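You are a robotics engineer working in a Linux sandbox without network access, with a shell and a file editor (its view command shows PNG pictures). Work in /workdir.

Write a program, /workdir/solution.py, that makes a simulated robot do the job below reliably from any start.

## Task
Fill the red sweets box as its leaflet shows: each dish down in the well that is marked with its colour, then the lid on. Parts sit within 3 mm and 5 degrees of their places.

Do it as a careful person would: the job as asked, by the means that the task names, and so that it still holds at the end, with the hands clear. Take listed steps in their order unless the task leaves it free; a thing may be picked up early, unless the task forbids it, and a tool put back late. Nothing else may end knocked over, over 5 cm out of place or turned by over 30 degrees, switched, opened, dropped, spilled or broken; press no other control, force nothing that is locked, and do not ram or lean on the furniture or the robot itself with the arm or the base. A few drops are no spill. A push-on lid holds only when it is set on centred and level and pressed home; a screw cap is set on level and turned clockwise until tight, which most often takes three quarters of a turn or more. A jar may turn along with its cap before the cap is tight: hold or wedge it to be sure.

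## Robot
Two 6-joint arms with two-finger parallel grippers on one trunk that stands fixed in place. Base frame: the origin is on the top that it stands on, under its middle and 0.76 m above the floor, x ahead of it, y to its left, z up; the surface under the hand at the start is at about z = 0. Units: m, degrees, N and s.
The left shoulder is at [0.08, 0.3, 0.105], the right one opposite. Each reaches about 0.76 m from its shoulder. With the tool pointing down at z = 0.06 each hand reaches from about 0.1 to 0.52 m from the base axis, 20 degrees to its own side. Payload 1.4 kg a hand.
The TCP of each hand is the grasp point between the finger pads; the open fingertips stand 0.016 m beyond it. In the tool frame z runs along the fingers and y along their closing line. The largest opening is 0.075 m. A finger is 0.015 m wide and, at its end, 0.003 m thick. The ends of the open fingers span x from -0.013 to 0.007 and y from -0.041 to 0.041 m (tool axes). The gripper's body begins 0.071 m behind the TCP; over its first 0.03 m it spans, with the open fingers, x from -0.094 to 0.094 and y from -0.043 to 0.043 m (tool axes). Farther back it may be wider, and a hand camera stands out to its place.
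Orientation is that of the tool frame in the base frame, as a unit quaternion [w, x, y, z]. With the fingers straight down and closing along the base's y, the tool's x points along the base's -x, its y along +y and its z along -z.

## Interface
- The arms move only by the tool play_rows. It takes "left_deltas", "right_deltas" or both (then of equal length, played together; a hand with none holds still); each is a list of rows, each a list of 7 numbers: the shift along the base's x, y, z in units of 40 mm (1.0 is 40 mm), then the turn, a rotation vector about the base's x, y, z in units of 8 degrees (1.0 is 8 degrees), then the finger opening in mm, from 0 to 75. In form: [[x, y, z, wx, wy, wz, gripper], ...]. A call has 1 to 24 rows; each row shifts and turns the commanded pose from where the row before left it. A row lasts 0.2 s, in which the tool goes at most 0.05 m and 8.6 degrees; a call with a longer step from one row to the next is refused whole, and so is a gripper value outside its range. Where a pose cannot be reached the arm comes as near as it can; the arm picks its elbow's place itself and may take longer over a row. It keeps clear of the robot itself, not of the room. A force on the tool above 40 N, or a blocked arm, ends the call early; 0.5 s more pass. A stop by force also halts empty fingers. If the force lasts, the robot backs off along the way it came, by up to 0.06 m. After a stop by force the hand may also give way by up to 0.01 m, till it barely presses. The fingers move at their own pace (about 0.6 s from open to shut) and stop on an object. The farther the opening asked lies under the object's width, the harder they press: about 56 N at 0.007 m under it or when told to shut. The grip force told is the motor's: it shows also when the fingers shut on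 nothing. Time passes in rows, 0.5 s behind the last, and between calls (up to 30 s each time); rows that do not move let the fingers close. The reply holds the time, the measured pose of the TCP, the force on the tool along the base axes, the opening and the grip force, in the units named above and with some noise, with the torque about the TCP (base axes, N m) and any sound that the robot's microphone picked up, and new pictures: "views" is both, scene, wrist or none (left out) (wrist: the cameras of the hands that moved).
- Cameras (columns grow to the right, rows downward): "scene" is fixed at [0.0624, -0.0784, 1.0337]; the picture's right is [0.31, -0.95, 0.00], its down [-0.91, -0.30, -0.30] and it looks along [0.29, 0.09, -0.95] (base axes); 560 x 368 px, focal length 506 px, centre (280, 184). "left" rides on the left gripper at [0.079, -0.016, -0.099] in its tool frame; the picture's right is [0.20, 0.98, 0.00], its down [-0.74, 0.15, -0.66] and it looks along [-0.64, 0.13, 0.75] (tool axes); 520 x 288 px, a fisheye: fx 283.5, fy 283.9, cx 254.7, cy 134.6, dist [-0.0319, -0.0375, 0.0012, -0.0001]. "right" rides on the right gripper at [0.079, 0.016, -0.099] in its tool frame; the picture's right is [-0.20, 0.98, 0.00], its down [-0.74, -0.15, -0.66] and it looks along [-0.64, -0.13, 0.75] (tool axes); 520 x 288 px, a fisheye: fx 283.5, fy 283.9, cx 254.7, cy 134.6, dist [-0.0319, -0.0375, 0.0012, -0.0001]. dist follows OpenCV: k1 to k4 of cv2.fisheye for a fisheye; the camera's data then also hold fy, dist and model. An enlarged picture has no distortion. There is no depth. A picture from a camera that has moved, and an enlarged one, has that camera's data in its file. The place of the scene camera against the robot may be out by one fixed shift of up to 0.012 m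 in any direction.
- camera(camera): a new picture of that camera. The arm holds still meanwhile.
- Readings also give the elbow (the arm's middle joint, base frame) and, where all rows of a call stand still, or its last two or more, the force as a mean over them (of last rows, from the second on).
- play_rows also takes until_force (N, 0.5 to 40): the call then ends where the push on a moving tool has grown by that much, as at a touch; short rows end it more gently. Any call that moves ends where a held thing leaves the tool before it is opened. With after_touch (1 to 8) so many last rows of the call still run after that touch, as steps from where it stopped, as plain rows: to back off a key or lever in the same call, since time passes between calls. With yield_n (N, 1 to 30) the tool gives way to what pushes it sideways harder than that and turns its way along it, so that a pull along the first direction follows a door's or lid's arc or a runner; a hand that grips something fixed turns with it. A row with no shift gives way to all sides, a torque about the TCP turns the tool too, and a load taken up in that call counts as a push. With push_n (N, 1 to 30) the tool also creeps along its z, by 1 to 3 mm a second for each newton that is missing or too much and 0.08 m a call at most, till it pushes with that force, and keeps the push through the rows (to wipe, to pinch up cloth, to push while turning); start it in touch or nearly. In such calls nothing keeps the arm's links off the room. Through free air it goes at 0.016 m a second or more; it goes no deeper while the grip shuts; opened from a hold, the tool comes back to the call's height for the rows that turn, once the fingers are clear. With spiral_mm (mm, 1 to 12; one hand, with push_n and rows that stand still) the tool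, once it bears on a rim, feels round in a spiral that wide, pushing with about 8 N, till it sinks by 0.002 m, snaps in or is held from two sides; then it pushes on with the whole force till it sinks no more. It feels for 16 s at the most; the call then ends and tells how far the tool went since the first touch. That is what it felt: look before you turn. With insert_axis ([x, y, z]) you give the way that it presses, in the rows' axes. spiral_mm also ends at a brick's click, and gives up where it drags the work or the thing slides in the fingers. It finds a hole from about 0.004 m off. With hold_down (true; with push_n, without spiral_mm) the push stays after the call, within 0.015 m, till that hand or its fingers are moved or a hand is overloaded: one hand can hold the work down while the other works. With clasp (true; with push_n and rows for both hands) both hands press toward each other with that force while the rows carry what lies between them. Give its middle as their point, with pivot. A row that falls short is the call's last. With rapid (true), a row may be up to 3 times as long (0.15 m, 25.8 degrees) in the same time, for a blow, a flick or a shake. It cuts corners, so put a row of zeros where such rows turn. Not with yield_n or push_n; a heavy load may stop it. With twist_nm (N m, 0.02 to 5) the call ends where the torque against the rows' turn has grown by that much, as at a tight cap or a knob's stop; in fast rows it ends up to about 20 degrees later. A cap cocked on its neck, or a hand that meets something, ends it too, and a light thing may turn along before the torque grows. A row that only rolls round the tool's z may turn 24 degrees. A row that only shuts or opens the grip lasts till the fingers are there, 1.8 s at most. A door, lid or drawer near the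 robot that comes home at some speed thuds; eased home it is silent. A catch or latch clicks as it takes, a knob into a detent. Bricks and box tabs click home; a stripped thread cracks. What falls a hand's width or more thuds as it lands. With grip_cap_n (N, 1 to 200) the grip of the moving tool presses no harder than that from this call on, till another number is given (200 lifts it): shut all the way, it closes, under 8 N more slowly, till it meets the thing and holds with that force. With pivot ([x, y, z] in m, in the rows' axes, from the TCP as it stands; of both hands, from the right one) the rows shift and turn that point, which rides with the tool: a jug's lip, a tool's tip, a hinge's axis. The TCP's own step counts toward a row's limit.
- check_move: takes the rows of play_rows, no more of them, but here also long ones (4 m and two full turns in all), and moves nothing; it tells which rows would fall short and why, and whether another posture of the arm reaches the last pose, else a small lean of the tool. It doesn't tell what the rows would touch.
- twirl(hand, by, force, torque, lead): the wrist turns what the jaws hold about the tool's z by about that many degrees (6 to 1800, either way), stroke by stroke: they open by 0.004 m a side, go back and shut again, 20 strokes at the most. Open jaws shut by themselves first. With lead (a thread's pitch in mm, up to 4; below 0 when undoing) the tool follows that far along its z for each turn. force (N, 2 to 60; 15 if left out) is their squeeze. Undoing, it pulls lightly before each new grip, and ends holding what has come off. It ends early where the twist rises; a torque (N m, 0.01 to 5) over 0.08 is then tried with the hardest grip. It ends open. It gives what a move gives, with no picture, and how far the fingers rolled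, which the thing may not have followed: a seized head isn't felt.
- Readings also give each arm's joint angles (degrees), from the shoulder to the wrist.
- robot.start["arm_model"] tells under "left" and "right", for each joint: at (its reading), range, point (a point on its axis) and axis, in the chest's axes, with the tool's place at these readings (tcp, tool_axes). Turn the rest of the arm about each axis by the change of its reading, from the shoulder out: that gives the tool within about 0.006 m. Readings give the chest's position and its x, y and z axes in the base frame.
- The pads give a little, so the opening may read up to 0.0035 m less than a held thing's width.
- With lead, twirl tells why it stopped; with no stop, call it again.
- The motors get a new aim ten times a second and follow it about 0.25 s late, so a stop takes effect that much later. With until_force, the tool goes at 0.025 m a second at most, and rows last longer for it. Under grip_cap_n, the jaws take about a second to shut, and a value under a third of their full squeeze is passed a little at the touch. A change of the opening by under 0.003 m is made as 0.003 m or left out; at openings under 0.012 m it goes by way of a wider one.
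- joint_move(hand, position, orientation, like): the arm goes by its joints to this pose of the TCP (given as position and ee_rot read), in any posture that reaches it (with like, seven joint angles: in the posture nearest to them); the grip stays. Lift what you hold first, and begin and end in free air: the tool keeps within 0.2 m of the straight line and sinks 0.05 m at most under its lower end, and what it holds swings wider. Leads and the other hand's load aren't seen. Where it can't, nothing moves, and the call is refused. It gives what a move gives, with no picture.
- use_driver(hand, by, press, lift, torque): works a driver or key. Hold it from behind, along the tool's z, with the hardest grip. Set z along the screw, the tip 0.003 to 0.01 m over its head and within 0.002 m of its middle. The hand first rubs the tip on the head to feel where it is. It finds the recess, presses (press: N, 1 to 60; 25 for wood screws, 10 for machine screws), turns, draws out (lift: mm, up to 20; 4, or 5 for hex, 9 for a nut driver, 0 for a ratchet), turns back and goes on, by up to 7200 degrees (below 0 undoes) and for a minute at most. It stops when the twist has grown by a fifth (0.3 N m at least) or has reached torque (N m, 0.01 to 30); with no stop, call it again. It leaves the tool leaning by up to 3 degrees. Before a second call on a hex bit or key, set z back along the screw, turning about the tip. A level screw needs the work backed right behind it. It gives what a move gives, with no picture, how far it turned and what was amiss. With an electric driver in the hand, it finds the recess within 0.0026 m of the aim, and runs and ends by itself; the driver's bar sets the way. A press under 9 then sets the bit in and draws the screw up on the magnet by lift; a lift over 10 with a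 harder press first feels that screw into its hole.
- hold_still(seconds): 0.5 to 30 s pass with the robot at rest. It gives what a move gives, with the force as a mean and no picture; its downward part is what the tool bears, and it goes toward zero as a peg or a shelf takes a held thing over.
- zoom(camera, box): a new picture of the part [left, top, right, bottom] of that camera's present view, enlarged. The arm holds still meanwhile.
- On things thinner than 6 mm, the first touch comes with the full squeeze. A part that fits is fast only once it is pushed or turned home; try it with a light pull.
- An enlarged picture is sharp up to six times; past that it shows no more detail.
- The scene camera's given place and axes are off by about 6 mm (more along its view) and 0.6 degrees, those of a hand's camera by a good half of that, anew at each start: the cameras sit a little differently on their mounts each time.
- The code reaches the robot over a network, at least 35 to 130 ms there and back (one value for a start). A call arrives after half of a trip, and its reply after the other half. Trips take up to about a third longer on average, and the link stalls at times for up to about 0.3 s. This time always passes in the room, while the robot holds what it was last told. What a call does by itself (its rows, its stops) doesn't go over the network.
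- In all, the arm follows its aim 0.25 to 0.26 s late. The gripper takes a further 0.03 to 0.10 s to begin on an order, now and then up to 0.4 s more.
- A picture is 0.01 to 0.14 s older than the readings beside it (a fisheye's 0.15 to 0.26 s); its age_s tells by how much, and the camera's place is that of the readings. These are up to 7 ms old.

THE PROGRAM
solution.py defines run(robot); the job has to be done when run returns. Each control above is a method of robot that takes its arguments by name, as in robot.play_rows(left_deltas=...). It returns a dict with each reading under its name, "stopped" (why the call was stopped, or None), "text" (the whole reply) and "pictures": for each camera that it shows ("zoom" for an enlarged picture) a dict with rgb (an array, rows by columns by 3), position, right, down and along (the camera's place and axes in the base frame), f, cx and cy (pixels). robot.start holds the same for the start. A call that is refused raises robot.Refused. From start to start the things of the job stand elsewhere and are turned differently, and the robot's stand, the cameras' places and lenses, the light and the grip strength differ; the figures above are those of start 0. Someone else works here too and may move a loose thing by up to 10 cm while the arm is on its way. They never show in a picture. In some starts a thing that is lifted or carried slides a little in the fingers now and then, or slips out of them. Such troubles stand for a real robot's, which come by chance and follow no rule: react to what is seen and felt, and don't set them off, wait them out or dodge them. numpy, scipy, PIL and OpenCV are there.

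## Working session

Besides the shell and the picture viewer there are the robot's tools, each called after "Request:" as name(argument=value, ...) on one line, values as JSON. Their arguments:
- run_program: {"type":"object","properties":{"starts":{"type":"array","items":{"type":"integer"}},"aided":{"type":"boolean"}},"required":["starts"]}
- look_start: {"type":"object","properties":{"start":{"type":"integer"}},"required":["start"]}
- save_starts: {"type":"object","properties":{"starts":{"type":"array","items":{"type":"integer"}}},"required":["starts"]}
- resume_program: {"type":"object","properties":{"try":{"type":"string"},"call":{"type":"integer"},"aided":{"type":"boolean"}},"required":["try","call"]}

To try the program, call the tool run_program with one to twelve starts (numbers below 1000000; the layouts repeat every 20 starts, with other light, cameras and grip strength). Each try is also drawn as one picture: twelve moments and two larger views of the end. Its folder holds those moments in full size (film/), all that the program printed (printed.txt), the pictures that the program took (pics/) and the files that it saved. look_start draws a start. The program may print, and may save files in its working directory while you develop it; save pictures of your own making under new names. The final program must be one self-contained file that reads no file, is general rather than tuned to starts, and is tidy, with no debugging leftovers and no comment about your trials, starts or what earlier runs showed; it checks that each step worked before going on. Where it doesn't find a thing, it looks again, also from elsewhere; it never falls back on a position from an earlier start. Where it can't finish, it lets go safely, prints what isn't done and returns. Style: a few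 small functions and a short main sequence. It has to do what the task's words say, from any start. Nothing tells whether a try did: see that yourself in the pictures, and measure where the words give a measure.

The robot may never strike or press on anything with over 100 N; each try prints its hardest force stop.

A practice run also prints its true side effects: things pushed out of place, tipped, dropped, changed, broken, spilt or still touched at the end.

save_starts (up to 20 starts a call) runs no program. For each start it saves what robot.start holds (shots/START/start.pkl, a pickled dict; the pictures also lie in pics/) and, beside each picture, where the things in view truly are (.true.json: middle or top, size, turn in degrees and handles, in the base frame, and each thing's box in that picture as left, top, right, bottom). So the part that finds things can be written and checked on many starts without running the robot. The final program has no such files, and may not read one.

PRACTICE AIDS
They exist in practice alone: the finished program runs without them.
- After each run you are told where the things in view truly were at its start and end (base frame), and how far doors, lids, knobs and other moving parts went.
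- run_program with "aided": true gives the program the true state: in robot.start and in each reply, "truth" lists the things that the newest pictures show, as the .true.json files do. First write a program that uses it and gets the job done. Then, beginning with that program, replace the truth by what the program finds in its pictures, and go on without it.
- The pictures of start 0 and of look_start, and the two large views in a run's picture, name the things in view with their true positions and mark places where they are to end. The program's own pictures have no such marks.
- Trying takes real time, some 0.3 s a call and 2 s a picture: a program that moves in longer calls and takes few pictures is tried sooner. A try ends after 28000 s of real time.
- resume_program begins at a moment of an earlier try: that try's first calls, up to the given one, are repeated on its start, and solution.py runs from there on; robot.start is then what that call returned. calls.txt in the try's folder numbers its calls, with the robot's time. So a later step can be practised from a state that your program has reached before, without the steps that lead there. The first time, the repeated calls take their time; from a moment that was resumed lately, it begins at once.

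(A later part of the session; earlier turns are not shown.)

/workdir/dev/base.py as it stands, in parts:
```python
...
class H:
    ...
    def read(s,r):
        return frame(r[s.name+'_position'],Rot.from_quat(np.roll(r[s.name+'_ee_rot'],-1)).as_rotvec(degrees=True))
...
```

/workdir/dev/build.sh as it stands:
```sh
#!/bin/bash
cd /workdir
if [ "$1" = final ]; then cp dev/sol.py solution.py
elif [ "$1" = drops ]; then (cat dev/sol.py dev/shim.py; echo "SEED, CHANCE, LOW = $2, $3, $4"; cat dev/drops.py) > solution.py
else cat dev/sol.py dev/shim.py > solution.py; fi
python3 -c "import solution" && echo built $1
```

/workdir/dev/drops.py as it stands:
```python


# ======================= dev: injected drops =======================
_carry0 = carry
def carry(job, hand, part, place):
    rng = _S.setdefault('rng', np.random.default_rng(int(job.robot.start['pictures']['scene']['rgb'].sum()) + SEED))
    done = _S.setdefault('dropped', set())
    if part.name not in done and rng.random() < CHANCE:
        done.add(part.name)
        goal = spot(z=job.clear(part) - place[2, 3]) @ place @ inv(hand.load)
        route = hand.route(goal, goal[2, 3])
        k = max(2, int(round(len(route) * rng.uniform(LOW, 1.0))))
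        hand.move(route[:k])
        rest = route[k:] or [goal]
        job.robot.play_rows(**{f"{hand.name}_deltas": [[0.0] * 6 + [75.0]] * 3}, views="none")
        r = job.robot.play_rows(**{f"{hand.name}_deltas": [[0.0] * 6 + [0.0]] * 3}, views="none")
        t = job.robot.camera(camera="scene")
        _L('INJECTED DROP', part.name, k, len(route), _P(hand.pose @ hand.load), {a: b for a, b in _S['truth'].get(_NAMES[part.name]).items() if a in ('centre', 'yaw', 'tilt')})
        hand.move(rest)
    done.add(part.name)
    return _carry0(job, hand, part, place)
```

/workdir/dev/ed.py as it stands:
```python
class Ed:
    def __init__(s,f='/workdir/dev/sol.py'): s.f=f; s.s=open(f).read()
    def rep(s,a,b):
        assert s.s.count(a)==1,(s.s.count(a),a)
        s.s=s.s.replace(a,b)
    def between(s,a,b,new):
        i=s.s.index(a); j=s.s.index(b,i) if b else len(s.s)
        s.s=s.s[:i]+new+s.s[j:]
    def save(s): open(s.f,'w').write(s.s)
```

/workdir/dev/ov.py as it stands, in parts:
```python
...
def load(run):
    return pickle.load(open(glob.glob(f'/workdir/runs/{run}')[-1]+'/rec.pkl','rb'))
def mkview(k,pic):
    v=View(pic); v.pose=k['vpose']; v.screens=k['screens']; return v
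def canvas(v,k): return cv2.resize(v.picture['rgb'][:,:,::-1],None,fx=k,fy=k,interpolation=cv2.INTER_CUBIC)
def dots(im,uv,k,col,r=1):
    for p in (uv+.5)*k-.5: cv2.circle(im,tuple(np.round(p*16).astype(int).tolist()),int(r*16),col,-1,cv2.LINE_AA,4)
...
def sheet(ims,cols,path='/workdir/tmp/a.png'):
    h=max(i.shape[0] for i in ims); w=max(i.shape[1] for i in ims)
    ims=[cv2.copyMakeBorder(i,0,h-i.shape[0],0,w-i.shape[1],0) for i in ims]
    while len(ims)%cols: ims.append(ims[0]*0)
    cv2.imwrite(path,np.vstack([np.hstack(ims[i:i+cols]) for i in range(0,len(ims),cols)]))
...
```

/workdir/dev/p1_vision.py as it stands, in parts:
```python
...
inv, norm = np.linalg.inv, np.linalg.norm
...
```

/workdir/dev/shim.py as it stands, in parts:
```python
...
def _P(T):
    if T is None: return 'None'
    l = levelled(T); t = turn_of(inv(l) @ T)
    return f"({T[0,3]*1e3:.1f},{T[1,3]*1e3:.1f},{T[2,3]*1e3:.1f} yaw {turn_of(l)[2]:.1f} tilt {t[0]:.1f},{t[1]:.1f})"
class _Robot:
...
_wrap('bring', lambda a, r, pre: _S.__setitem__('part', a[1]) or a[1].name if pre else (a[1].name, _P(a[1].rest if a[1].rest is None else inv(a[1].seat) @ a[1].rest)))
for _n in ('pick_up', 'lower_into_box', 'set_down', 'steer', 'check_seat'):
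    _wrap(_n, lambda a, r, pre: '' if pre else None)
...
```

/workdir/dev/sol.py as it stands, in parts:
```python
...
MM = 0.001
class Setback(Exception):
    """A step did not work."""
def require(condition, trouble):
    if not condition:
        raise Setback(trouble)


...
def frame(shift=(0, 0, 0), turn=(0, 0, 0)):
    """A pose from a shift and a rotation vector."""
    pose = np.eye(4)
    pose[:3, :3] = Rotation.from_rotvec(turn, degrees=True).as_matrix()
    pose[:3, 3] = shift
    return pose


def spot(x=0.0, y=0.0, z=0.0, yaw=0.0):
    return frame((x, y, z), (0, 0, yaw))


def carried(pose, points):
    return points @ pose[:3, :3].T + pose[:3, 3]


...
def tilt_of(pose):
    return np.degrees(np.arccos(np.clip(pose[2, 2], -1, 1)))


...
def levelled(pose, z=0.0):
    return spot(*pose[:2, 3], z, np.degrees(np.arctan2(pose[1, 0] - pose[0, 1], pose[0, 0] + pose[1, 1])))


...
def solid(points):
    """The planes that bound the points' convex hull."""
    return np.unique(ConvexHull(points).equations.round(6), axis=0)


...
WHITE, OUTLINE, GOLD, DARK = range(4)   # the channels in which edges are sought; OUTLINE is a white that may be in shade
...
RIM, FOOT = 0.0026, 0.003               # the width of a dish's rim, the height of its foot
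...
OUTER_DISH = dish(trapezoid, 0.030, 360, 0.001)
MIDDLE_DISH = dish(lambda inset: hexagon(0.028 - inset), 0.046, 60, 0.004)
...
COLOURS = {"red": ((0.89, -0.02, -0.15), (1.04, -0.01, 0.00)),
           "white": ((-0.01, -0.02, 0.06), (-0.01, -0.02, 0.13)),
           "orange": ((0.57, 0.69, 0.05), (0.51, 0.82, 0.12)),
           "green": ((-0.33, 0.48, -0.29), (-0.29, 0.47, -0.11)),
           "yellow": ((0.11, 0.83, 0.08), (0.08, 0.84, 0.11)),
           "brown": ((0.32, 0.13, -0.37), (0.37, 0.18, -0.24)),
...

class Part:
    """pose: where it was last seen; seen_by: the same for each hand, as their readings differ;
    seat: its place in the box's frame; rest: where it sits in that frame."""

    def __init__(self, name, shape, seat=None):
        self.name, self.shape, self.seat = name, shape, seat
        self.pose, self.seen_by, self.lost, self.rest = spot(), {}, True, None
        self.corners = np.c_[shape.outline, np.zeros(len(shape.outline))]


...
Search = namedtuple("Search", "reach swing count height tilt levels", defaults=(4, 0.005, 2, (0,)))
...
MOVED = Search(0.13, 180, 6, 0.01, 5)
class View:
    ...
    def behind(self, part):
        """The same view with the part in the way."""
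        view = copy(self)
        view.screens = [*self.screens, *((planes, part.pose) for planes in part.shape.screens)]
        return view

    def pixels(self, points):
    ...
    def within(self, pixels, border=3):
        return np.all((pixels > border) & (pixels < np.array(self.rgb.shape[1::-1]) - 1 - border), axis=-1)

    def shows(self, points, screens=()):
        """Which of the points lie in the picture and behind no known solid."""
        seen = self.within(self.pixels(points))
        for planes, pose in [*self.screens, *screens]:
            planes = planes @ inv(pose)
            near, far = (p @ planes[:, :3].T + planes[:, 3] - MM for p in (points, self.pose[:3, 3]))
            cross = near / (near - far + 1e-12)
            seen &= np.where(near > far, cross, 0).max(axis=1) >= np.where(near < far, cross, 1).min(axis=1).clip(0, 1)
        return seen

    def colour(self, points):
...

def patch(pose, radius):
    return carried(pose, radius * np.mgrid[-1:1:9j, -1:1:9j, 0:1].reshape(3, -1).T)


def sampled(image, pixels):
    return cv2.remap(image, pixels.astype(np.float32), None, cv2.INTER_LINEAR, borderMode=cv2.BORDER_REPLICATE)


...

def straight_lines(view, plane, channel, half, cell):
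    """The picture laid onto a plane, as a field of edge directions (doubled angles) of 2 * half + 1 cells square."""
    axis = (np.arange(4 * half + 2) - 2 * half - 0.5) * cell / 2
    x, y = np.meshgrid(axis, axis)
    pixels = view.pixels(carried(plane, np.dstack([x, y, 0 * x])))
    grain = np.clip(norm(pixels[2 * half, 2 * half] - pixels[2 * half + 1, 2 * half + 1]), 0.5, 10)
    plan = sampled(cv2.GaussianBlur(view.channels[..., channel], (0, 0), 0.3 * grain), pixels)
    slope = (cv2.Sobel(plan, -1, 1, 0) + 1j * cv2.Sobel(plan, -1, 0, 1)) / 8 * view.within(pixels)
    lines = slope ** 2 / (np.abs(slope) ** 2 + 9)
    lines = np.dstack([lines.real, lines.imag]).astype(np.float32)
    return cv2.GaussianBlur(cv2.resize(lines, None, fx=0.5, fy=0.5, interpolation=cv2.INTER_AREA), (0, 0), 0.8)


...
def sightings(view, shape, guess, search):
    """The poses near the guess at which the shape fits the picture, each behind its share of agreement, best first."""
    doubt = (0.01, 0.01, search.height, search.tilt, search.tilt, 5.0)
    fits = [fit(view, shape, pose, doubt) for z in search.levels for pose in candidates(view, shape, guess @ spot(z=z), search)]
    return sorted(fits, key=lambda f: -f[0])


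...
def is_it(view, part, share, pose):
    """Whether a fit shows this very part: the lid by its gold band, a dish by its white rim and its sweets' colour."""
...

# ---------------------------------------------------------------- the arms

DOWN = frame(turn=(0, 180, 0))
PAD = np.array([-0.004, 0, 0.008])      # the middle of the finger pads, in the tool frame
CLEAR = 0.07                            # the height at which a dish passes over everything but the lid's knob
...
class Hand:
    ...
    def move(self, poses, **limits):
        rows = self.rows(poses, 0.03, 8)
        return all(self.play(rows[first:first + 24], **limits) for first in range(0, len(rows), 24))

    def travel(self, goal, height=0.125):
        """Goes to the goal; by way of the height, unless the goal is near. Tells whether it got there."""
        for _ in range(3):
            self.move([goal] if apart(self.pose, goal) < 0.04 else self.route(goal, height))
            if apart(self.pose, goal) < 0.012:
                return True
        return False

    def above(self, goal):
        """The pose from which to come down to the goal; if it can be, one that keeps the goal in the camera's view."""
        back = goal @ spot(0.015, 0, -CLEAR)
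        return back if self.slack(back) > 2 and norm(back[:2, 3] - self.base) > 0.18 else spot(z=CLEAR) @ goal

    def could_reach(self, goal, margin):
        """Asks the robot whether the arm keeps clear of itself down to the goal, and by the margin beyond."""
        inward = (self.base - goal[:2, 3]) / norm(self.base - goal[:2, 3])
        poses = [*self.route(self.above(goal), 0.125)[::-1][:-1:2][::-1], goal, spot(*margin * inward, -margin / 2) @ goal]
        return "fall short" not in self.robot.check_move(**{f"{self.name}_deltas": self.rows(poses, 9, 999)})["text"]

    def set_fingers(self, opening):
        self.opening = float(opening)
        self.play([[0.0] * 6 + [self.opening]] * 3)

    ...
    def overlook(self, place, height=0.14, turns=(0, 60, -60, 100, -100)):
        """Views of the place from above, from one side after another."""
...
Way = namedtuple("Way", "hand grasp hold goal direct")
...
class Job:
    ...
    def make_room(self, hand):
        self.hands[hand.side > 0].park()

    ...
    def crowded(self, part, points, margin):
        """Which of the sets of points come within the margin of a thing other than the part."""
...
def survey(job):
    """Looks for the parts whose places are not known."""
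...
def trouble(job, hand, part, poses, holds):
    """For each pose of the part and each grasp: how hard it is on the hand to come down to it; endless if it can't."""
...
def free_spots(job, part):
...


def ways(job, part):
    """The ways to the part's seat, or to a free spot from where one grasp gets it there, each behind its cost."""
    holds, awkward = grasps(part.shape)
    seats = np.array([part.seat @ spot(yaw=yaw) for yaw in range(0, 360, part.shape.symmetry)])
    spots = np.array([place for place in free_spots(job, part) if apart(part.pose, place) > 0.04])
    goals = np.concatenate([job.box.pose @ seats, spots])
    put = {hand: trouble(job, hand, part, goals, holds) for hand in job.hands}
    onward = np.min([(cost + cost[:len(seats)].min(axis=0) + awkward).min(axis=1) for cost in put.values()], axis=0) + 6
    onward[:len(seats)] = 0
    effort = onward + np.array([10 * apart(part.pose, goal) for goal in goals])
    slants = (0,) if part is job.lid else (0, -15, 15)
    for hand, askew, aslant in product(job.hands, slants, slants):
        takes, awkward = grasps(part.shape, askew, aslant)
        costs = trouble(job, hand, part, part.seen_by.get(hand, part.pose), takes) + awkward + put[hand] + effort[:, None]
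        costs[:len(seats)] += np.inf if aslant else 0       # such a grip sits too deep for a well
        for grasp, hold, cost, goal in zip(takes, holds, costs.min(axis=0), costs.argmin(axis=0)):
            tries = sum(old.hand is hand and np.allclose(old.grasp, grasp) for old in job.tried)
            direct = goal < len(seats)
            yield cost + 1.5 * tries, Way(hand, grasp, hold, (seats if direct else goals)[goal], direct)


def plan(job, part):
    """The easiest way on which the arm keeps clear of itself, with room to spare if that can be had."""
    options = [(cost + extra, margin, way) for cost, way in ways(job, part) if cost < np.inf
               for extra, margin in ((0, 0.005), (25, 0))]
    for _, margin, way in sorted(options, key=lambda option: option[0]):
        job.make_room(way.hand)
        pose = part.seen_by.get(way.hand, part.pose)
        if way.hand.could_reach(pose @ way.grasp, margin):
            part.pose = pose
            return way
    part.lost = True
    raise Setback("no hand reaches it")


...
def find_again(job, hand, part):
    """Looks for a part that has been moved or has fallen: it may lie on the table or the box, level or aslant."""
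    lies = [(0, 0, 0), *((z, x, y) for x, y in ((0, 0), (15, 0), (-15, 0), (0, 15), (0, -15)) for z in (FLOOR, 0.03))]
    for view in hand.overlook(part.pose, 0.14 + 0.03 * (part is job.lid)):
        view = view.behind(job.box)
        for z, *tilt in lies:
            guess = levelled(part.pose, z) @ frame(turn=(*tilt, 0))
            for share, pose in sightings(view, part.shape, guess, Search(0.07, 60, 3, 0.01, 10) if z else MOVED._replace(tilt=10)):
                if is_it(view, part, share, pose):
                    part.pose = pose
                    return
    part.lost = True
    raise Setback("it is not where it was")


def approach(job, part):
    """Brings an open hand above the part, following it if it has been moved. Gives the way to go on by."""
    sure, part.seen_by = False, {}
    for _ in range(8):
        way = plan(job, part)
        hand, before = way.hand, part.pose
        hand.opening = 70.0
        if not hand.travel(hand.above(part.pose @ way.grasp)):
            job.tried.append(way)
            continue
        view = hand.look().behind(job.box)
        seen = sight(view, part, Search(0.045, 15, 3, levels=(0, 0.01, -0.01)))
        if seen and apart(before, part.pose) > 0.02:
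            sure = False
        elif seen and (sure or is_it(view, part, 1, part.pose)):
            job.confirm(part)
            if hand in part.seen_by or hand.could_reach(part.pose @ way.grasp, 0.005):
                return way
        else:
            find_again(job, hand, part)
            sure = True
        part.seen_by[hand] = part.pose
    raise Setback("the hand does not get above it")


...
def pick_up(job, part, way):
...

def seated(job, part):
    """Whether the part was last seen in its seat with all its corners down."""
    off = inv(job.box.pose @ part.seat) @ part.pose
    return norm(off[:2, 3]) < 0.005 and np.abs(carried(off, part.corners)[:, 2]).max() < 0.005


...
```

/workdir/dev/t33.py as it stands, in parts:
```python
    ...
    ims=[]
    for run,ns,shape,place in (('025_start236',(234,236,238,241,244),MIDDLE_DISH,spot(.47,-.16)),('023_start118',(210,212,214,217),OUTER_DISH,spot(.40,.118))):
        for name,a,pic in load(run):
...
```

```bash
cd /workdir/dev; python3 - <<'E'
from ed import *
e=Ed()
e.rep('''class Part:
''','''def tipped(shape, tilts):
    """The poses of a dish that touches the table, tipped by each of the tilts toward each of its sides."""
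    hull = np.array([(x, y, z) for x, y in shape.outline for z in (0, shape.height)])
    poses = [frame(turn=(0, tilt, 0)) @ spot(z=-shape.height / 2, yaw=-np.degrees(np.arctan2(y, x)))
             for tilt in tilts for x, y, _ in solid(shape.outline)]
    return [spot(z=-carried(pose, hull)[:, 2].min()) @ pose for pose in poses]


def toppled(pose):
    return tilt_of(pose) > 60


class Part:
''')
e.rep('''    slope = (cv2.Sobel(plan, -1, 1, 0) + 1j * cv2.Sobel(plan, -1, 0, 1)) / 8 * view.within(pixels)
    lines = slope ** 2 / (np.abs(slope) ** 2 + 9)
    lines = np.dstack([lines.real, lines.imag]).astype(np.float32)
    return cv2.GaussianBlur(cv2.resize(lines, None, fx=0.5, fy=0.5, interpolation=cv2.INTER_AREA), (0, 0), 0.8)
''','''    lines = edge_directions(plan, 3) * view.within(pixels)[..., None]
    return cv2.GaussianBlur(cv2.resize(lines, None, fx=0.5, fy=0.5, interpolation=cv2.INTER_AREA), (0, 0), 0.8)
''')
e.rep('''def straight_lines(view, plane, channel, half, cell):
    """The picture laid onto a plane, as a field of edge directions (doubled angles) of 2 * half + 1 cells square."""
''','''def edge_directions(image, faint):
    """The directions across the image's edges, as vectors at twice their angles; short where an edge is faint."""
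    slope = (cv2.Sobel(image, -1, 1, 0) + 1j * cv2.Sobel(image, -1, 0, 1)) / 8
    lines = slope ** 2 / (np.abs(slope) ** 2 + faint ** 2)
    return np.dstack([lines.real, lines.imag]).astype(np.float32)


def straight_lines(view, plane, channel, half, cell):
    """The picture laid onto a plane, as a field of edge directions of 2 * half + 1 cells square."""
''')
e.rep('''    def shows(self, points, screens=()):
        """Which of the points lie in the picture and behind no known solid."""
        seen = self.within(self.pixels(points))
        for planes, pose in [*self.screens, *screens]:
            planes = planes @ inv(pose)
            near, far = (p @ planes[:, :3].T + planes[:, 3] - MM for p in (points, self.pose[:3, 3]))
            cross = near / (near - far + 1e-12)
            seen &= np.where(near > far, cross, 0).max(axis=1) >= np.where(near < far, cross, 1).min(axis=1).clip(0, 1)
        return seen
''','''    def hides(self, points, planes, pose):
        planes = planes @ inv(pose)
        near, far = (p @ planes[:, :3].T + planes[:, 3] - MM for p in (points, self.pose[:3, 3]))
        cross = near / (near - far + 1e-12)
        return np.where(near > far, cross, 0).max(axis=1) < np.where(near < far, cross, 1).min(axis=1).clip(0, 1)

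    def shows(self, points, screens=()):
        """Which of the points lie in the picture and behind no known solid."""
        hidden = np.any([self.hides(points, *screen) for screen in (*self.screens, *screens)], axis=0)
        return self.within(self.pixels(points)) & ~hidden
''')
e.rep('''def patch(pose, radius):
    return carried(pose, radius * np.mgrid[-1:1:9j, -1:1:9j, 0:1].reshape(3, -1).T)
''','''def patch(pose, radius, count=9):
    return carried(pose, radius * np.mgrid[-1:1:count * 1j, -1:1:count * 1j, 0:1].reshape(3, -1).T)
''')
e.rep('''

# ---------------------------------------------------------------- the arms
''','''

def match_body(view, lines, shape, pose, shifts):
    """Shifts the edges of a dish's bare body to where they best follow the lines. Gives how well, and that pose."""
    low, high = (carried(pose, np.c_[shape.outline, np.full(len(shape.outline), z)]) for z in (FOOT, shape.height))
    sides = [*zip(low, low[1:]), *zip(high, high[1:]), *zip(low[1:], high[1:])]
    points = np.array([[a + (b - a) * (run + step) for a, b in sides for run in (0.15, 0.4, 0.6, 0.85)] for step in (0, 0.05)])
    at, on = view.pixels(points[:, None, ~view.hides(points[0], shape.screens[0], pose)] + shifts[:, None])
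    across = -np.exp(2j * np.angle((on - at) @ (1, -1j)))
    scores = np.mean((sampled(lines, at) @ (1, 1j) * across).real * view.within(at), axis=1)
    return scores.max(), frame(shifts[scores.argmax()]) @ pose


def toppled_sightings(view, shape, places):
    """The poses in which the dish may lie toppled on one of the places, each behind how squarely an end of it shows."""
    coarse, fine = (cv2.GaussianBlur(edge_directions(view.channels[..., WHITE], 2), (0, 0), blur) for blur in (2, 0.8))
    middle = places.mean(axis=0)
    for lie in tipped(shape, (90, 180))[1::len(shape.outline) - 1]:
        matches = [match_body(view, coarse, shape, spot(*middle, yaw) @ lie, places - middle) for yaw in range(0, 360, 10)]
        for _, rough in sorted(matches, key=lambda match: -match[0])[:3]:
            here = frame(carried(rough, np.array([0, 0, shape.height / 2])))
            score, pose = max((match_body(view, fine, shape, here @ spot(0, 0, z, yaw) @ inv(here) @ rough, patch(spot(), 0.006, 13))
                               for yaw in range(-8, 9, 2) for z in (-0.006, 0, 0.006)), key=lambda match: match[0])
            flip = frame((0, 0, shape.height + FOOT), (180, 0, 0))
            pose = max(pose, pose @ flip, key=lambda p: carried(inv(p), view.pose[:3, 3])[2])
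            end = pose @ spot(z=shape.height)
            plain = np.log(sampled(view.rgb, view.pixels(patch(end, 0.012))[None]) + 10).mean(axis=2).std() < 0.05
            pose, eye = pose @ flip if plain else pose, carried(inv(end), view.pose[:3, 3])
            if score > 0.55 and toppled(pose):
                yield eye[2] / norm(eye) + score, pose


# ---------------------------------------------------------------- the arms
''')
e.rep('''def plan(job, part):
    """The easiest way on which the arm keeps clear of itself, with room to spare if that can be had."""
    options = [(cost + extra, margin, way) for cost, way in ways(job, part) if cost < np.inf
               for extra, margin in ((0, 0.005), (25, 0))]
    for _, margin, way in sorted(options, key=lambda option: option[0]):
        job.make_room(way.hand)
        pose = part.seen_by.get(way.hand, part.pose)
        if way.hand.could_reach(pose @ way.grasp, margin):
''','''def turns(job, part):
    """The ways to turn a toppled dish on a free spot, each behind its cost: so far that it falls onto its foot, if
    that can be, else onto its side. The middle dish is taken across its corners for that."""
    shape = part.shape
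    yaws, short = (range(0, 360, 60), 0) if shape is MIDDLE_DISH else ((90, 270), 0.009)
    takes = np.array([spot(0, 0, shape.height / 2, yaw) @ frame(turn=(0, lean, 0)) @ spot(z=-short) @ frame(-PAD)
                      for yaw in yaws for lean in range(0, 360, 10)])
    takes = takes[(part.pose @ takes)[:, 2, 2] < -0.6]
    goals = (free_spots(job, part)[::7, None] @ tipped(shape, (25, 90, 180))).reshape(-1, 4, 4)
    for hand in job.hands:
        costs = np.array([[tilt_of(goal) / 3] for goal in goals])
        for poses in (part.seen_by.get(hand, part.pose)[None], goals):
            upright = -(poses[:, None] @ takes)[..., 2, 2]
            costs = costs + trouble(job, hand, part, poses, takes) + np.where(upright > 0.55, 20 * (1 - upright), np.inf)
        for grasp, cost, goal in zip(takes, costs.min(axis=0), costs.argmin(axis=0)):
            yield cost, Way(hand, grasp, grasp, goals[goal], False)


def plan(job, part):
    """The easiest way on which the arm keeps clear of itself, with room to spare if that can be had."""
    options = [(cost + extra + 1.5 * sum(old.hand is way.hand and np.allclose(old.grasp, way.grasp) for old in job.tried), margin, way)
               for cost, way in (turns if toppled(part.pose) else ways)(job, part) if cost < np.inf
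               for extra, margin in ((0, 0.005), (25, 0))]
    for _, margin, way in sorted(options, key=lambda option: option[0]):
        job.make_room(way.hand)
        pose = part.seen_by.get(way.hand, part.pose)
        if all(way.hand.could_reach(place @ way.grasp, margin) for place in (pose, way.goal)[:1 + toppled(pose)]):
''')
e.rep('''            tries = sum(old.hand is hand and np.allclose(old.grasp, grasp) for old in job.tried)
            direct = goal < len(seats)
            yield cost + 1.5 * tries, Way(''','''            direct = goal < len(seats)
            yield cost, Way(''')
e.rep('''    """Looks for a part that has been moved or has fallen: it may lie on the table or the box, level or aslant."""
''','''    """Looks for a part that has been moved or has fallen: on the table or the box, level, aslant or toppled."""
''')
e.rep('''    for view in hand.overlook(part.pose, 0.14 + 0.03 * (part is job.lid)):
        view = view.behind(job.box)
        for z, *tilt in lies:
            guess = levelled(part.pose, z) @ frame(turn=(*tilt, 0))
            for share, pose in sightings(view, part.shape, guess, Search(0.07, 60, 3, 0.01, 10) if z else MOVED._replace(tilt=10)):
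                if is_it(view, part, share, pose):
                    part.pose = pose
                    return
    part.lost = True
    raise Setback("it is not where it was")
''','''    place, views = levelled(part.pose), []
    for view in hand.overlook(place, 0.14 + 0.03 * (part is job.lid)):
        view = view.behind(job.box)
        views.append(view)
        for z, *tilt in lies:
            guess = place @ frame((0, 0, z), (*tilt, 0))
            for share, pose in sightings(view, part.shape, guess, Search(0.07, 60, 3, 0.01, 10) if z else MOVED._replace(tilt=10)):
                if is_it(view, part, share, pose):
                    part.pose = pose
                    return
    places = patch(place, 0.12, 61)
    places = places[~job.crowded(part, places[:, None], 0.005)]
    found = [sighting for view in views if part is not job.lid for sighting in toppled_sightings(view, part.shape, places)]
    part.lost = not found
    require(found, "it is not where it was")
    part.pose = max(found, key=lambda sighting: sighting[0])[1]
''')
e.rep('''        hand.opening = 70.0
        if not hand.travel(hand.above(part.pose @ way.grasp)):
''','''        hand.opening = 70.0
        if toppled(part.pose):
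            if hand in part.seen_by:
                return way
            find_again(job, hand, part)
            part.seen_by[hand] = part.pose
            continue
        if not hand.travel(hand.above(part.pose @ way.grasp)):
''')
e.rep('''def seated(job, part):
''','''def turn_over(part, way):
    """Takes a toppled dish and sets it down turned as the way says."""
    hand, take, put = way.hand, part.pose @ way.grasp, way.goal @ way.grasp
    hand.opening, back = 75.0, spot(z=-0.045)
    require(hand.travel(spot(z=0.04) @ take @ back, 0.15) and hand.move([take @ back, take], until_force=12),
            "the fingers do not get round it")
    hand.set_fingers(0)
    require(hand.gap > 0.045, "the fingers missed it")
    hand.load = inv(way.grasp)
    hand.travel(spot(z=0.02) @ put, 0.15)
    hand.move([spot(z=-0.025) @ hand.pose], until_force=8)
    part.pose, hand.load = way.goal if toppled(way.goal) else levelled(way.goal), None
    hand.set_fingers(75)
    hand.move([hand.pose @ back])


def seated(job, part):
''')
e.rep('''    job.tried.append(way)
    pick_up(job, part, way)
''','''    job.tried.append(way)
    if toppled(part.pose):
        return turn_over(part, way)
    pick_up(job, part, way)
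''')
e.rep("    for _ in range(8):\n        try:\n            survey(job)","    for _ in range(12):\n        try:\n            survey(job)")
e.save()
E
python3 - <<'E'
import sys; sys.path.insert(0,'/workdir/dev')
from ov import *
for sh in (OUTER_DISH,MIDDLE_DISH):
    print(solid(sh.outline).round(3).tolist())
    print([ (round(tilt_of(p)),round(p[2,3]*1e3)) for p in tipped(sh,(90,180))[1::len(sh.outline)-1]])
E
```

```text
[[-1.0, -0.0, -0.028], [-0.5, -0.866, -0.03], [-0.5, 0.866, -0.03], [1.0, -0.0, -0.028]]
[(90, 30), (180, 30)]
[[-1.0, -0.0, -0.028], [-0.5, -0.866, -0.028], [-0.5, 0.866, -0.028], [0.5, -0.866, -0.028], [0.5, 0.866, -0.028], [1.0, -0.0, -0.028]]
[(90, 28), (180, 46)]
```

```bash
cd /workdir; cat > dev/replay.py <<'E'
class _Replay:
    def __init__(s, r):
        s._r = r; s.Refused = r.Refused
        rec = [x for x in _pk.load(open(f'/workdir/runs/{RUN}/rec.pkl', 'rb')) if x[0] != 'sight']
        s.start = rec[0][2]; s.todo = rec[1:CALL + 1]
    def __getattr__(s, name):
        def call(**k):
            if s.todo:
                n, _, r = s.todo.pop(0); assert n == name, (n, name, len(s.todo)); return r
            return getattr(s._r, name)(**k)
        return call
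_run1 = run
def run(robot): _run1(_Replay(robot))
E
python3 - <<'E'
p='/workdir/dev/build.sh'; s=open(p).read()
s=s.replace('else cat','''elif [ "$1" = replay ]; then (cat dev/sol.py dev/shim.py; echo "RUN, CALL = '$2', $3"; cat dev/replay.py) > solution.py
else cat''')
open(p,'w').write(s)
p='/workdir/dev/shim.py'; s=open(p).read()
s=s.replace("'steer', 'check_seat'):","'steer', 'check_seat', 'turn_over'):")
s=s.replace("""return f"({T[0,3]*1e3:.1f},{T[1,3]*1e3:.1f},{T[2,3]*1e3:.1f} yaw""","""if tilt_of(T) > 60: return f"({T[0,3]*1e3:.1f},{T[1,3]*1e3:.1f},{T[2,3]*1e3:.1f} TOPPLED {tilt_of(T):.0f} axis {T[0,2]:.2f},{T[1,2]:.2f})"
    return f"({T[0,3]*1e3:.1f},{T[1,3]*1e3:.1f},{T[2,3]*1e3:.1f} yaw""")
open(p,'w').write(s)
E
sed -n 228,233p runs/025_start236/calls.txt | cut -c1-150; dev/build.sh replay 025_start236 232
```

```text
228 284.4 s play_rows
229 285.9 s play_rows
230 286.9 s play_rows
231 288.2 s play_rows
232 289.2 s play_rows
233 292.6 s play_rows
built replay
```

Request:
resume_program(try="025_start236", call=232)

```text
start 236: the program ran to its end; ended at 630 s after 151 calls; force stops 0; side effects: none; picture: runs/026_start236/film.png
truly, at the start (base frame, m): sweets box base middle [0.355, 0.0, 0.011], turned -90.0 degrees; coconut dish middle [0.171, 0.031, 0.015], turned -80.0 degrees; melon seed dish middle [0.471, 0.201, 0.015], turned -91.0 degrees; winter melon dish middle [0.265, 0.325, 0.015], turned -90.0 degrees; kumquat dish middle [0.366, 0.225, 0.015], turned -91.0 degrees; tamarind dish middle [0.179, 0.256, 0.015], turned -73.0 degrees; ginger dish middle [0.525, 0.345, 0.015], turned -103.0 degrees; lotus seed dish middle [0.47, -0.165, 0.023], turned -80.0 degrees; sweets box lid middle [0.312, -0.297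, 0.041], turned -87.0 degrees; sweets box leaflet middle [0.63, 0.047, 0.133], turned -92.0 degrees
truly, at the end (base frame, m): sweets box base middle [0.355, 0.0, 0.011], turned -90.0 degrees; coconut dish middle [0.419, 0.0, 0.027], turned -91.0 degrees; melon seed dish middle [0.387, 0.056, 0.027], turned -30.0 degrees; winter melon dish middle [0.323, 0.055, 0.027], turned 30.0 degrees; kumquat dish middle [0.291, 0.0, 0.027], turned 90.0 degrees; tamarind dish middle [0.323, -0.056, 0.027], turned 150.0 degrees; ginger dish middle [0.387, -0.055, 0.027], turned -150.0 degrees; lotus seed dish middle [0.355, 0.0, 0.035], turned 90.0 degrees; sweets box lid middle [0.354, -0.001, 0.053], turned -30.0 degrees
pink: it slipped out of the fingers
The box is filled and closed.
calls 383 cpu 122
```

```bash
cd /workdir; sed -n '/SETBACK bring it slipped/,/> bring lid/p' runs/026_start236/log.txt | grep -E "plan|find_again|turn_over|SETBACK|until_force|3 rows d \[0|bring|check" | cut -c1-210 | head -70
```

```text
  [229 286s] ! SETBACK bring it slipped out of the fingers
[231 288s] right 3 rows d [0. 0. 0.] [0. 0. 0.] -> [ 468.6 -162.1  121.2] F [0.2, 0.4, 0.6] gap 0.0099  
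[232 289s] > find_again 
[244 347s] < find_again ('(436.9,-166.4,28.0 TOPPLED 90 axis -0.94,-0.34)', None)
[244 347s] > check_seat 
  [245 347s] ! SETBACK check_seat it is not seen in its seat
[245 347s] > bring pink
    [247 347s] check right hand would fall short: row 9, 10, 11, 12 (row 9: the arm would meet the robot's body; short by 0.021 m and 17.0 degrees; no 
    [249 347s] check right hand would fall short: row 9, 10, 11, 12 (row 9: the arm would meet the robot's body; short by 0.033 m and 27.0 degrees; no 
  [251 347s] < plan right direct=False grasp yaw 60 lean 90 goal (117.0,-100.0,28.0 TOPPLED 90 axis 1.00,0.00)
  [251 347s] > find_again 
  [263 393s] < find_again ('(436.8,-165.3,28.0 TOPPLED 90 axis -0.94,-0.34)', None)
    [265 393s] check right hand would fall short: row 9, 10, 11, 12 (row 9: the arm would meet the robot's body; short by 0.02 m and 17.0 degrees; no c
    [267 393s] check right hand would fall short: row 9, 10, 11, 12 (row 9: the arm would meet the robot's body; short by 0.031 m and 27.0 degrees; no 
  [269 393s] < plan right direct=False grasp yaw 60 lean 90 goal (117.0,-100.0,28.0 TOPPLED 90 axis 1.00,0.00)
  [269 393s] > turn_over 
    [271 415s] right 4 rows d [  0.5   1.2 -88.5] [0.1 0.3 0.2] -> [ 411.4 -175.6   40.4] F [0.3, -0.2, 0.9] gap 0.075 {'until_force': 12} 
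    [272 417s] right 3 rows d [0. 0. 0.] [0. 0. 0.] -> [ 411.1 -175.7   40.4] F [2.5, 0.4, 3.2] gap 0.0637  
    [275 426s] right 1 rows d [  0.   0. -25.] [ 0.  0. -0.] -> [ 144.5 -100.2   48. ] F [-0.1, -1.4, 0.1] gap 0.0637 {'until_force': 8} stopped in row 1 (right hand): the force on the tool changed by as much a
    [276 427s] right 3 rows d [0. 0. 0.] [0. 0. 0.] -> [ 145.4 -100.1   47.9] F [-1.0, -0.3, 0.0] gap 0.0747  
[277 428s] < bring ('pink', 'None')
[277 428s] > bring pink
  [279 428s] < plan right direct=False grasp yaw -120 lean -60 goal (236.6,195.1,11.8 yaw 150.0 tilt 21.7,-12.5)
  [279 428s] > find_again 
  [291 459s] < find_again ('(161.8,-98.6,34.0 TOPPLED 90 axis -1.00,-0.03)', None)
    [294 485s] check left hand would fall short: row 11, 12 (row 11: the arm would meet the robot's body; short by 0.003 m and 0.0 degrees; no clear po
    [295 485s] check left hand would fall short: row 11, 12 (row 11: the arm would meet the robot's body; short by 0.026 m and 0.0 degrees; no clear po
    [296 485s] check right hand would fall short: row 9, 10, 11, 12 (row 9: the arm would meet the robot's body; short by 0.006 m and 10.0 degrees; ano
    [297 485s] check right hand would fall short: row 9, 10, 11, 12 (row 9: the arm would meet the robot's body; short by 0.013 m and 25.0 degrees; no 
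    [299 485s] check right hand would fall short: row 9, 10, 11, 12 (row 9: the arm would meet the robot's body; short by 0.01 m and 15.0 degrees; no c
    [300 485s] check left hand would fall short: row 6, 7, 8, 9, 10 (row 6: the arm would meet the robot's body; short by 0.062 m and 8.0 degrees; anot
    [301 485s] check left hand would fall short: row 6, 7, 8, 9, 10 (row 6: the arm would meet the robot's body; short by 0.081 m and 12.0 degrees; ano
  [303 485s] < plan left direct=False grasp yaw -120 lean -70 goal (375.3,300.0,11.8 yaw 120.0 tilt 21.7,-12.5)
  [303 485s] > find_again 
  [316 520s] < find_again ('(126.6,-123.2,34.0 TOPPLED 90 axis 1.00,-0.07)', None)
  [318 520s] < plan left direct=False grasp yaw -60 lean 80 goal (236.6,195.1,11.8 yaw -90.0 tilt -21.7,-12.5)
  [318 520s] > turn_over 
    [321 547s] left 4 rows d [ -4.9  -9.4 -88.2] [ 1.8  0.6 -0.3] -> [ 156.7 -124.9   44.9] F [0.3, 1.3, -0.2] gap 0.075 {'until_force': 12} 
    [322 549s] left 3 rows d [0. 0. 0.] [0. 0. 0.] -> [ 156.8 -125.4   44.9] F [0.5, -1.2, 2.0] gap 0.0638  
    [325 557s] left 1 rows d [  0.   0. -25.] [ 0. -0.  0.] -> [238.8 197.9  46.1] F [-0.4, -0.8, -1.7] gap 0.0638 {'until_force': 8} stopped in row 1 (left hand): the force on the tool changed by as much as wa
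    [326 558s] left 3 rows d [0. 0. 0.] [0. 0. 0.] -> [239.  197.6  46. ] F [-0.3, -0.5, -0.7] gap 0.0749  
[327 559s] < bring ('pink', 'None')
[327 559s] > bring pink
  [328 559s] < plan left direct=True grasp yaw -30 lean 10 goal (0.0,0.0,12.0 yaw -120.0 tilt 0.0,0.0)
      [333 565s] left 2 rows d [  5.6  -5.1 -41.6] [-0.1 -0.1  0.9] -> [244.7 196.1  81. ] F [-0.5, -0.6, -0.9] gap 0.0699 {'until_force': 15} 
    [335 567s] left 2 rows d [  0.2  -2.1 -31. ] [ 0.3 -0.1  0.4] -> [244.2 193.1  49.9] F [-0.1, -0.3, -0.2] gap 0.0699 {'until_force': 12} 
    [336 568s] left 3 rows d [0. 0. 0.] [0. 0. 0.] -> [244.3 193.1  49.9] F [-0.4, 0.3, 0.0] gap 0.0554  
      [343 577s] left 1 rows d [  0.4   1.4 -22.8] [0.1 0.1 0.1] -> [356.   -1.9 101.2] F [0.7, -0.7, -0.9] gap 0.0554 {'until_force': 15} 
      [346 579s] left 1 rows d [ -1.4   0.5 -22.1] [-0.3 -0.1  0.4] -> [354.7  -1.9  79.2] F [1.4, -0.6, -0.5] gap 0.0554 {'until_force': 15} 
    [348 580s] left 1 rows d [  0.    0.  -17.5] [ 0.  0. -0.] -> [354.2  -2.3  63.4] F [-0.3, -1.0, 6.6] gap 0.0554 {'until_force': 10} 
  [350 583s] left 3 rows d [0. 0. 0.] [0. 0. 0.] -> [354.1  -2.3  63.9] F [0.7, 0.5, -0.4] gap 0.0654  
  [351 584s] > check_seat 
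[352 584s] < bring ('pink', '(0.4,0.3,0.0 yaw -120.1 tilt 0.0,0.0)')
[352 584s] > bring lid
```

View /workdir/runs/026_start236/film.png

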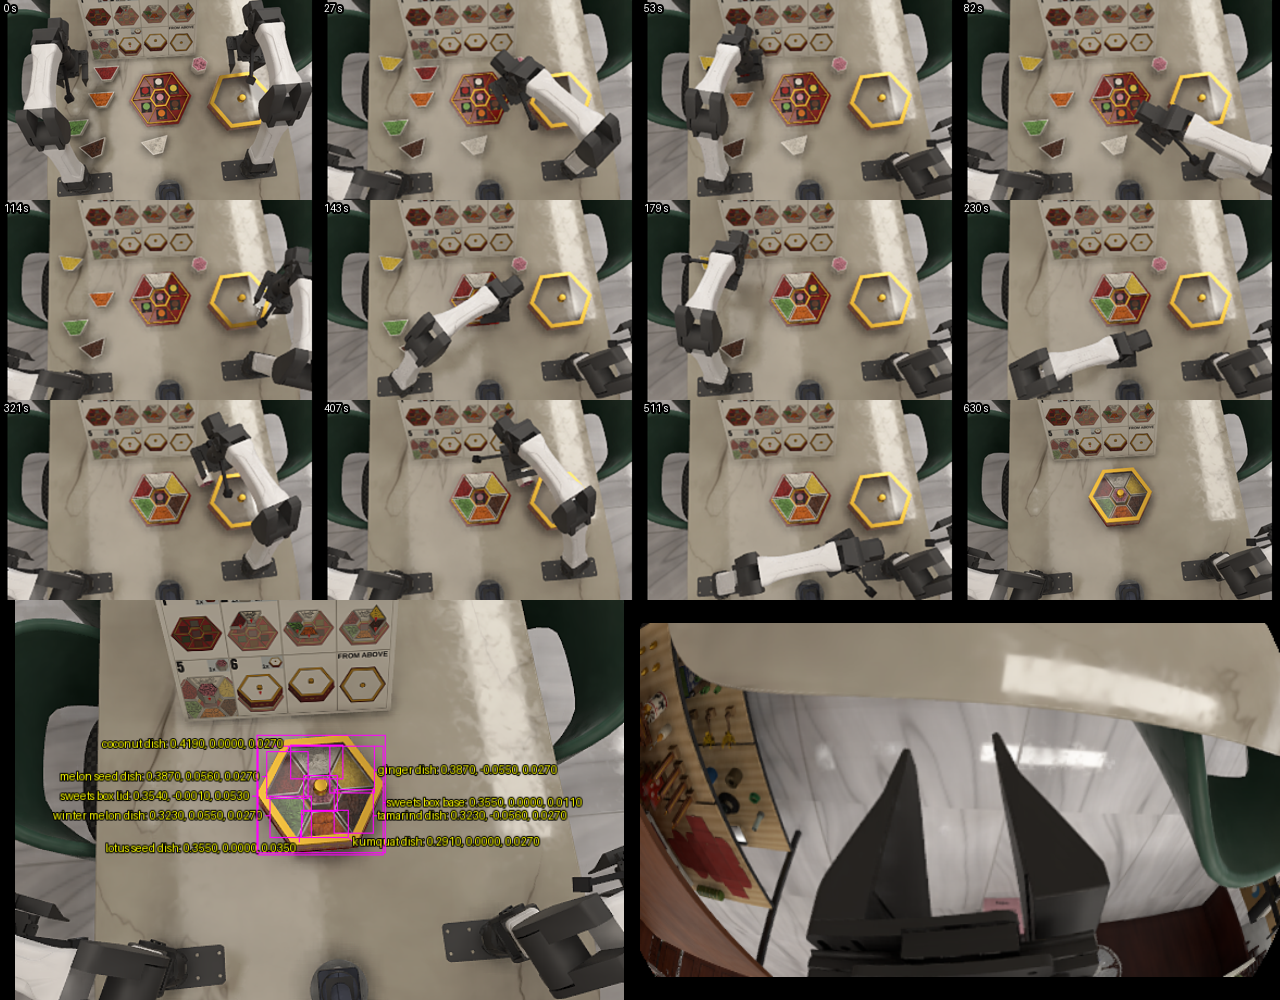

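```bash
cd /workdir; cat > dev/t35.py <<'E'
import sys; sys.path.insert(0,'/workdir/dev')
from ov import *
def wire(im,v,shape,p,k,col):
    low, high = (carried(p, np.c_[shape.outline, np.full(len(shape.outline), z)]) for z in (FOOT, shape.height))
    for i,(a,b) in enumerate([*zip(high, high[1:]),*zip(low, low[1:]),*zip(low[1:], high[1:])]):
        w=a+(b-a)*np.linspace(.1,.9,5)[:,None]; w=w[~v.hides(w,shape.screens[0],p)]
        if len(w): dots(im,v.pixels(w),k,(0,0,255) if i<len(high)-1 else col,1.0)
run,lo,hi,name,x,y=sys.argv[1:7]; shape=MIDDLE_DISH if name=='pink' else OUTER_DISH; ims=[]
r=float(sys.argv[7]) if len(sys.argv)>7 else .12
for nm,a,pic in load(run):
    if nm=='sight' and a['name']=='look' and int(lo)<a['n']<=int(hi):
        v=mkview(a,pic); f=sorted(toppled_sightings(v,shape,patch(spot(float(x),float(y)),r,int(r/.002)+1)),key=lambda s:-s[0]); im=canvas(v,1)
        print(a['n'],[('%.2f'%s,(p[:3,3]*1e3).round().tolist(),p[:3,2].round(2).tolist()) for s,p in f[:3]])
        if f: wire(im,v,shape,f[0][1],1,(255,0,0))
        cv2.putText(im,str(a['n']),(5,20),0,.7,(0,255,255),2); ims.append(im)
sheet(ims,3)
E
python3 dev/t35.py 026_start236 279 291 pink .117 -.1
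```

```text
281 [('0.86', [169.0, -104.0, 34.0], [-1.0, -0.03, 0.0]), ('0.86', [169.0, -104.0, 34.0], [-1.0, -0.03, -0.0]), ('0.80', [168.0, -107.0, 34.0], [-1.0, 0.03, 0.0])]
283 [('1.06', [124.0, -110.0, 34.0], [1.0, 0.0, 0.0]), ('1.06', [124.0, -110.0, 34.0], [1.0, -0.0, -0.0])]
285 [('1.31', [167.0, -99.0, 28.0], [-1.0, 0.0, -0.0]), ('1.31', [167.0, -100.0, 28.0], [-1.0, 0.03, 0.0]), ('1.31', [167.0, -100.0, 28.0], [-1.0, 0.03, 0.0])]
288 [('1.09', [121.0, -107.0, 34.0], [1.0, 0.0, 0.0]), ('1.09', [121.0, -107.0, 34.0], [1.0, -0.0, -0.0]), ('1.07', [121.0, -106.0, 34.0], [1.0, -0.03, -0.0])]
291 [('1.18', [171.0, -106.0, 34.0], [-1.0, 0.07, -0.0]), ('1.18', [171.0, -106.0, 34.0], [-1.0, 0.07, 0.0])]
```

View /workdir/tmp/a.png

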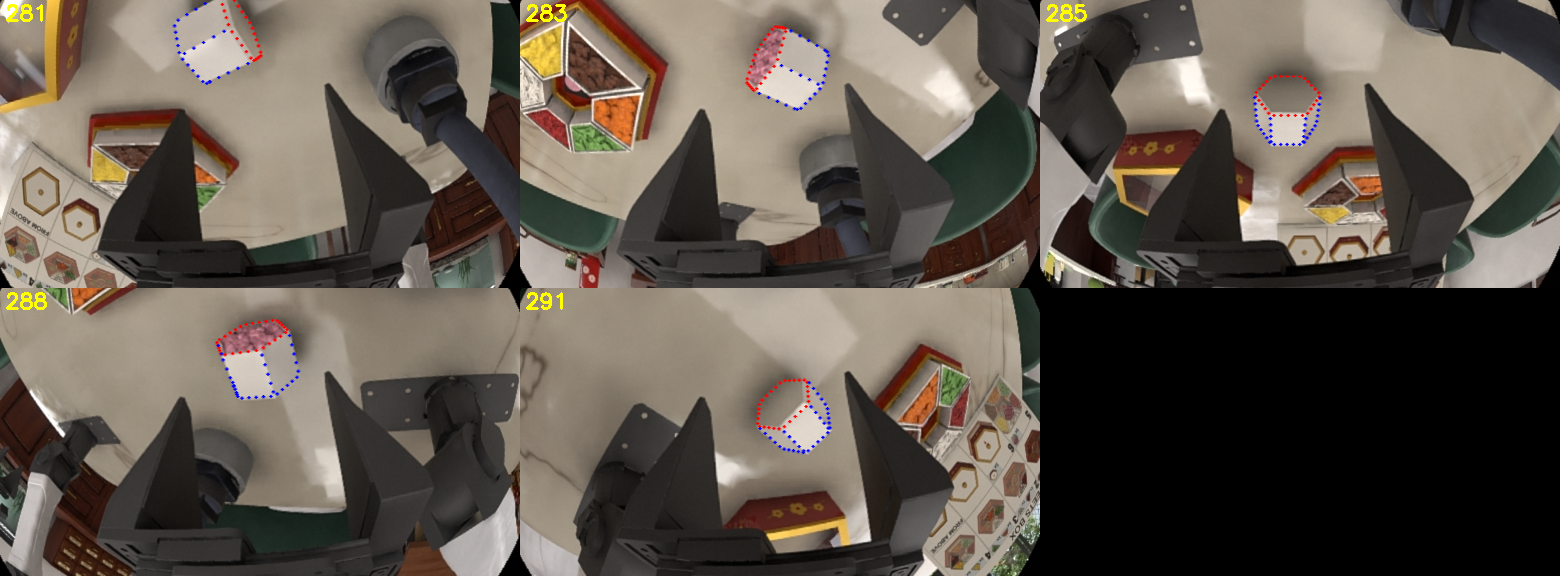

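```bash
cd /workdir; cat > dev/t34.py <<'E'
import sys; sys.path.insert(0,'/workdir/dev')
from ov import *
import collections
def rough(v,pose):
    g=np.log(sampled(v.rgb,v.pixels(patch(pose,0.014)).reshape(9,9,2))+10).mean(axis=2)
    return np.median(np.abs(np.diff(np.diff(g),axis=0))), np.median(np.abs(g-cv2.blur(g,(3,3))))
d=collections.defaultdict(list)
for run in sorted(glob.glob('/workdir/runs/02[45]_*')):
    seen=set()
    for name,a,pic in pickle.load(open(run+'/rec.pkl','rb')):
        if name=='sight' and a['name'] in COLOURS and a['ok'] and a['name'] not in seen:
            seen.add(a['name']); v=mkview(a,pic); h=a['shape'][1]
            d[a['name']].append(rough(v,a['pose']@spot(z=h-.002)))
            if a['name']!='pink':
                cam=carried(inv(a['pose']),v.pose[:3,3]); s=np.sign(cam[1])
                d['side'].append(rough(v,a['pose']@spot(0,s*.0345,.016,s*120)@frame(turn=(0,90,0))@np.diag([.6,1,1,1])))
np.set_printoptions(precision=3)
for k,x in d.items(): print(k,*np.percentile(np.array(x),[0,10,50,90,100],axis=0).T)
for run,ns,shape,place in (('025_start236',(234,236,238,241,244),MIDDLE_DISH,spot(.42,-.17)),('026_start236',(281,283,285,288,291),MIDDLE_DISH,spot(.14,-.1)),('023_start118',(210,214),OUTER_DISH,spot(.48,.13))):
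    for name,a,pic in load(run):
        if name=='sight' and a['name']=='look' and a['n'] in ns:
            v=mkview(a,pic); s,p=max(toppled_sightings(v,shape,patch(place,.03,16)),key=lambda s:s[0])
            cam=carried(inv(p),v.pose[:3,3]); z=shape.height if cam[2]>shape.height/2 else FOOT
            print(a['n'],'%.2f'%s,'angle %.0f'%np.degrees(np.arcsin(abs(cam[2]-z)/norm(cam))),np.array(rough(v,p@spot(z=z))))
E
python3 dev/t34.py
```

```text
red [0.137 0.15  0.215 0.273 0.302] [0.069 0.083 0.115 0.135 0.155]
side [0.004 0.006 0.011 0.017 0.041] [0.005 0.007 0.011 0.028 0.176]
white [0.079 0.1   0.124 0.18  0.204] [0.045 0.053 0.073 0.089 0.112]
orange [0.071 0.079 0.116 0.146 0.183] [0.045 0.051 0.068 0.086 0.117]
green [0.136 0.185 0.229 0.279 0.305] [0.061 0.098 0.123 0.158 0.169]
yellow [0.047 0.069 0.078 0.107 0.113] [0.03  0.034 0.04  0.049 0.055]
brown [0.095 0.121 0.159 0.25  0.273] [0.06  0.081 0.104 0.124 0.135]
pink [0.145 0.165 0.211 0.281 0.332] [0.078 0.096 0.119 0.14  0.167]
234 1.15 angle 24 [0.175 0.083]
236 0.76 angle 6 [0.045 0.075]
238 0.69 angle 0 [0.041 0.021]
241 0.72 angle 1 [0.014 0.011]
244 0.94 angle 11 [0.008 0.006]
281 0.86 angle 13 [0.011 0.006]
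283 1.06 angle 16 [0.079 0.063]
285 1.31 angle 37 [0.006 0.006]
288 1.09 angle 20 [0.071 0.069]
291 1.18 angle 32 [0.008 0.006]
210 1.30 angle 40 [0.007 0.004]
214 1.32 angle 46 [0.009 0.003]
```

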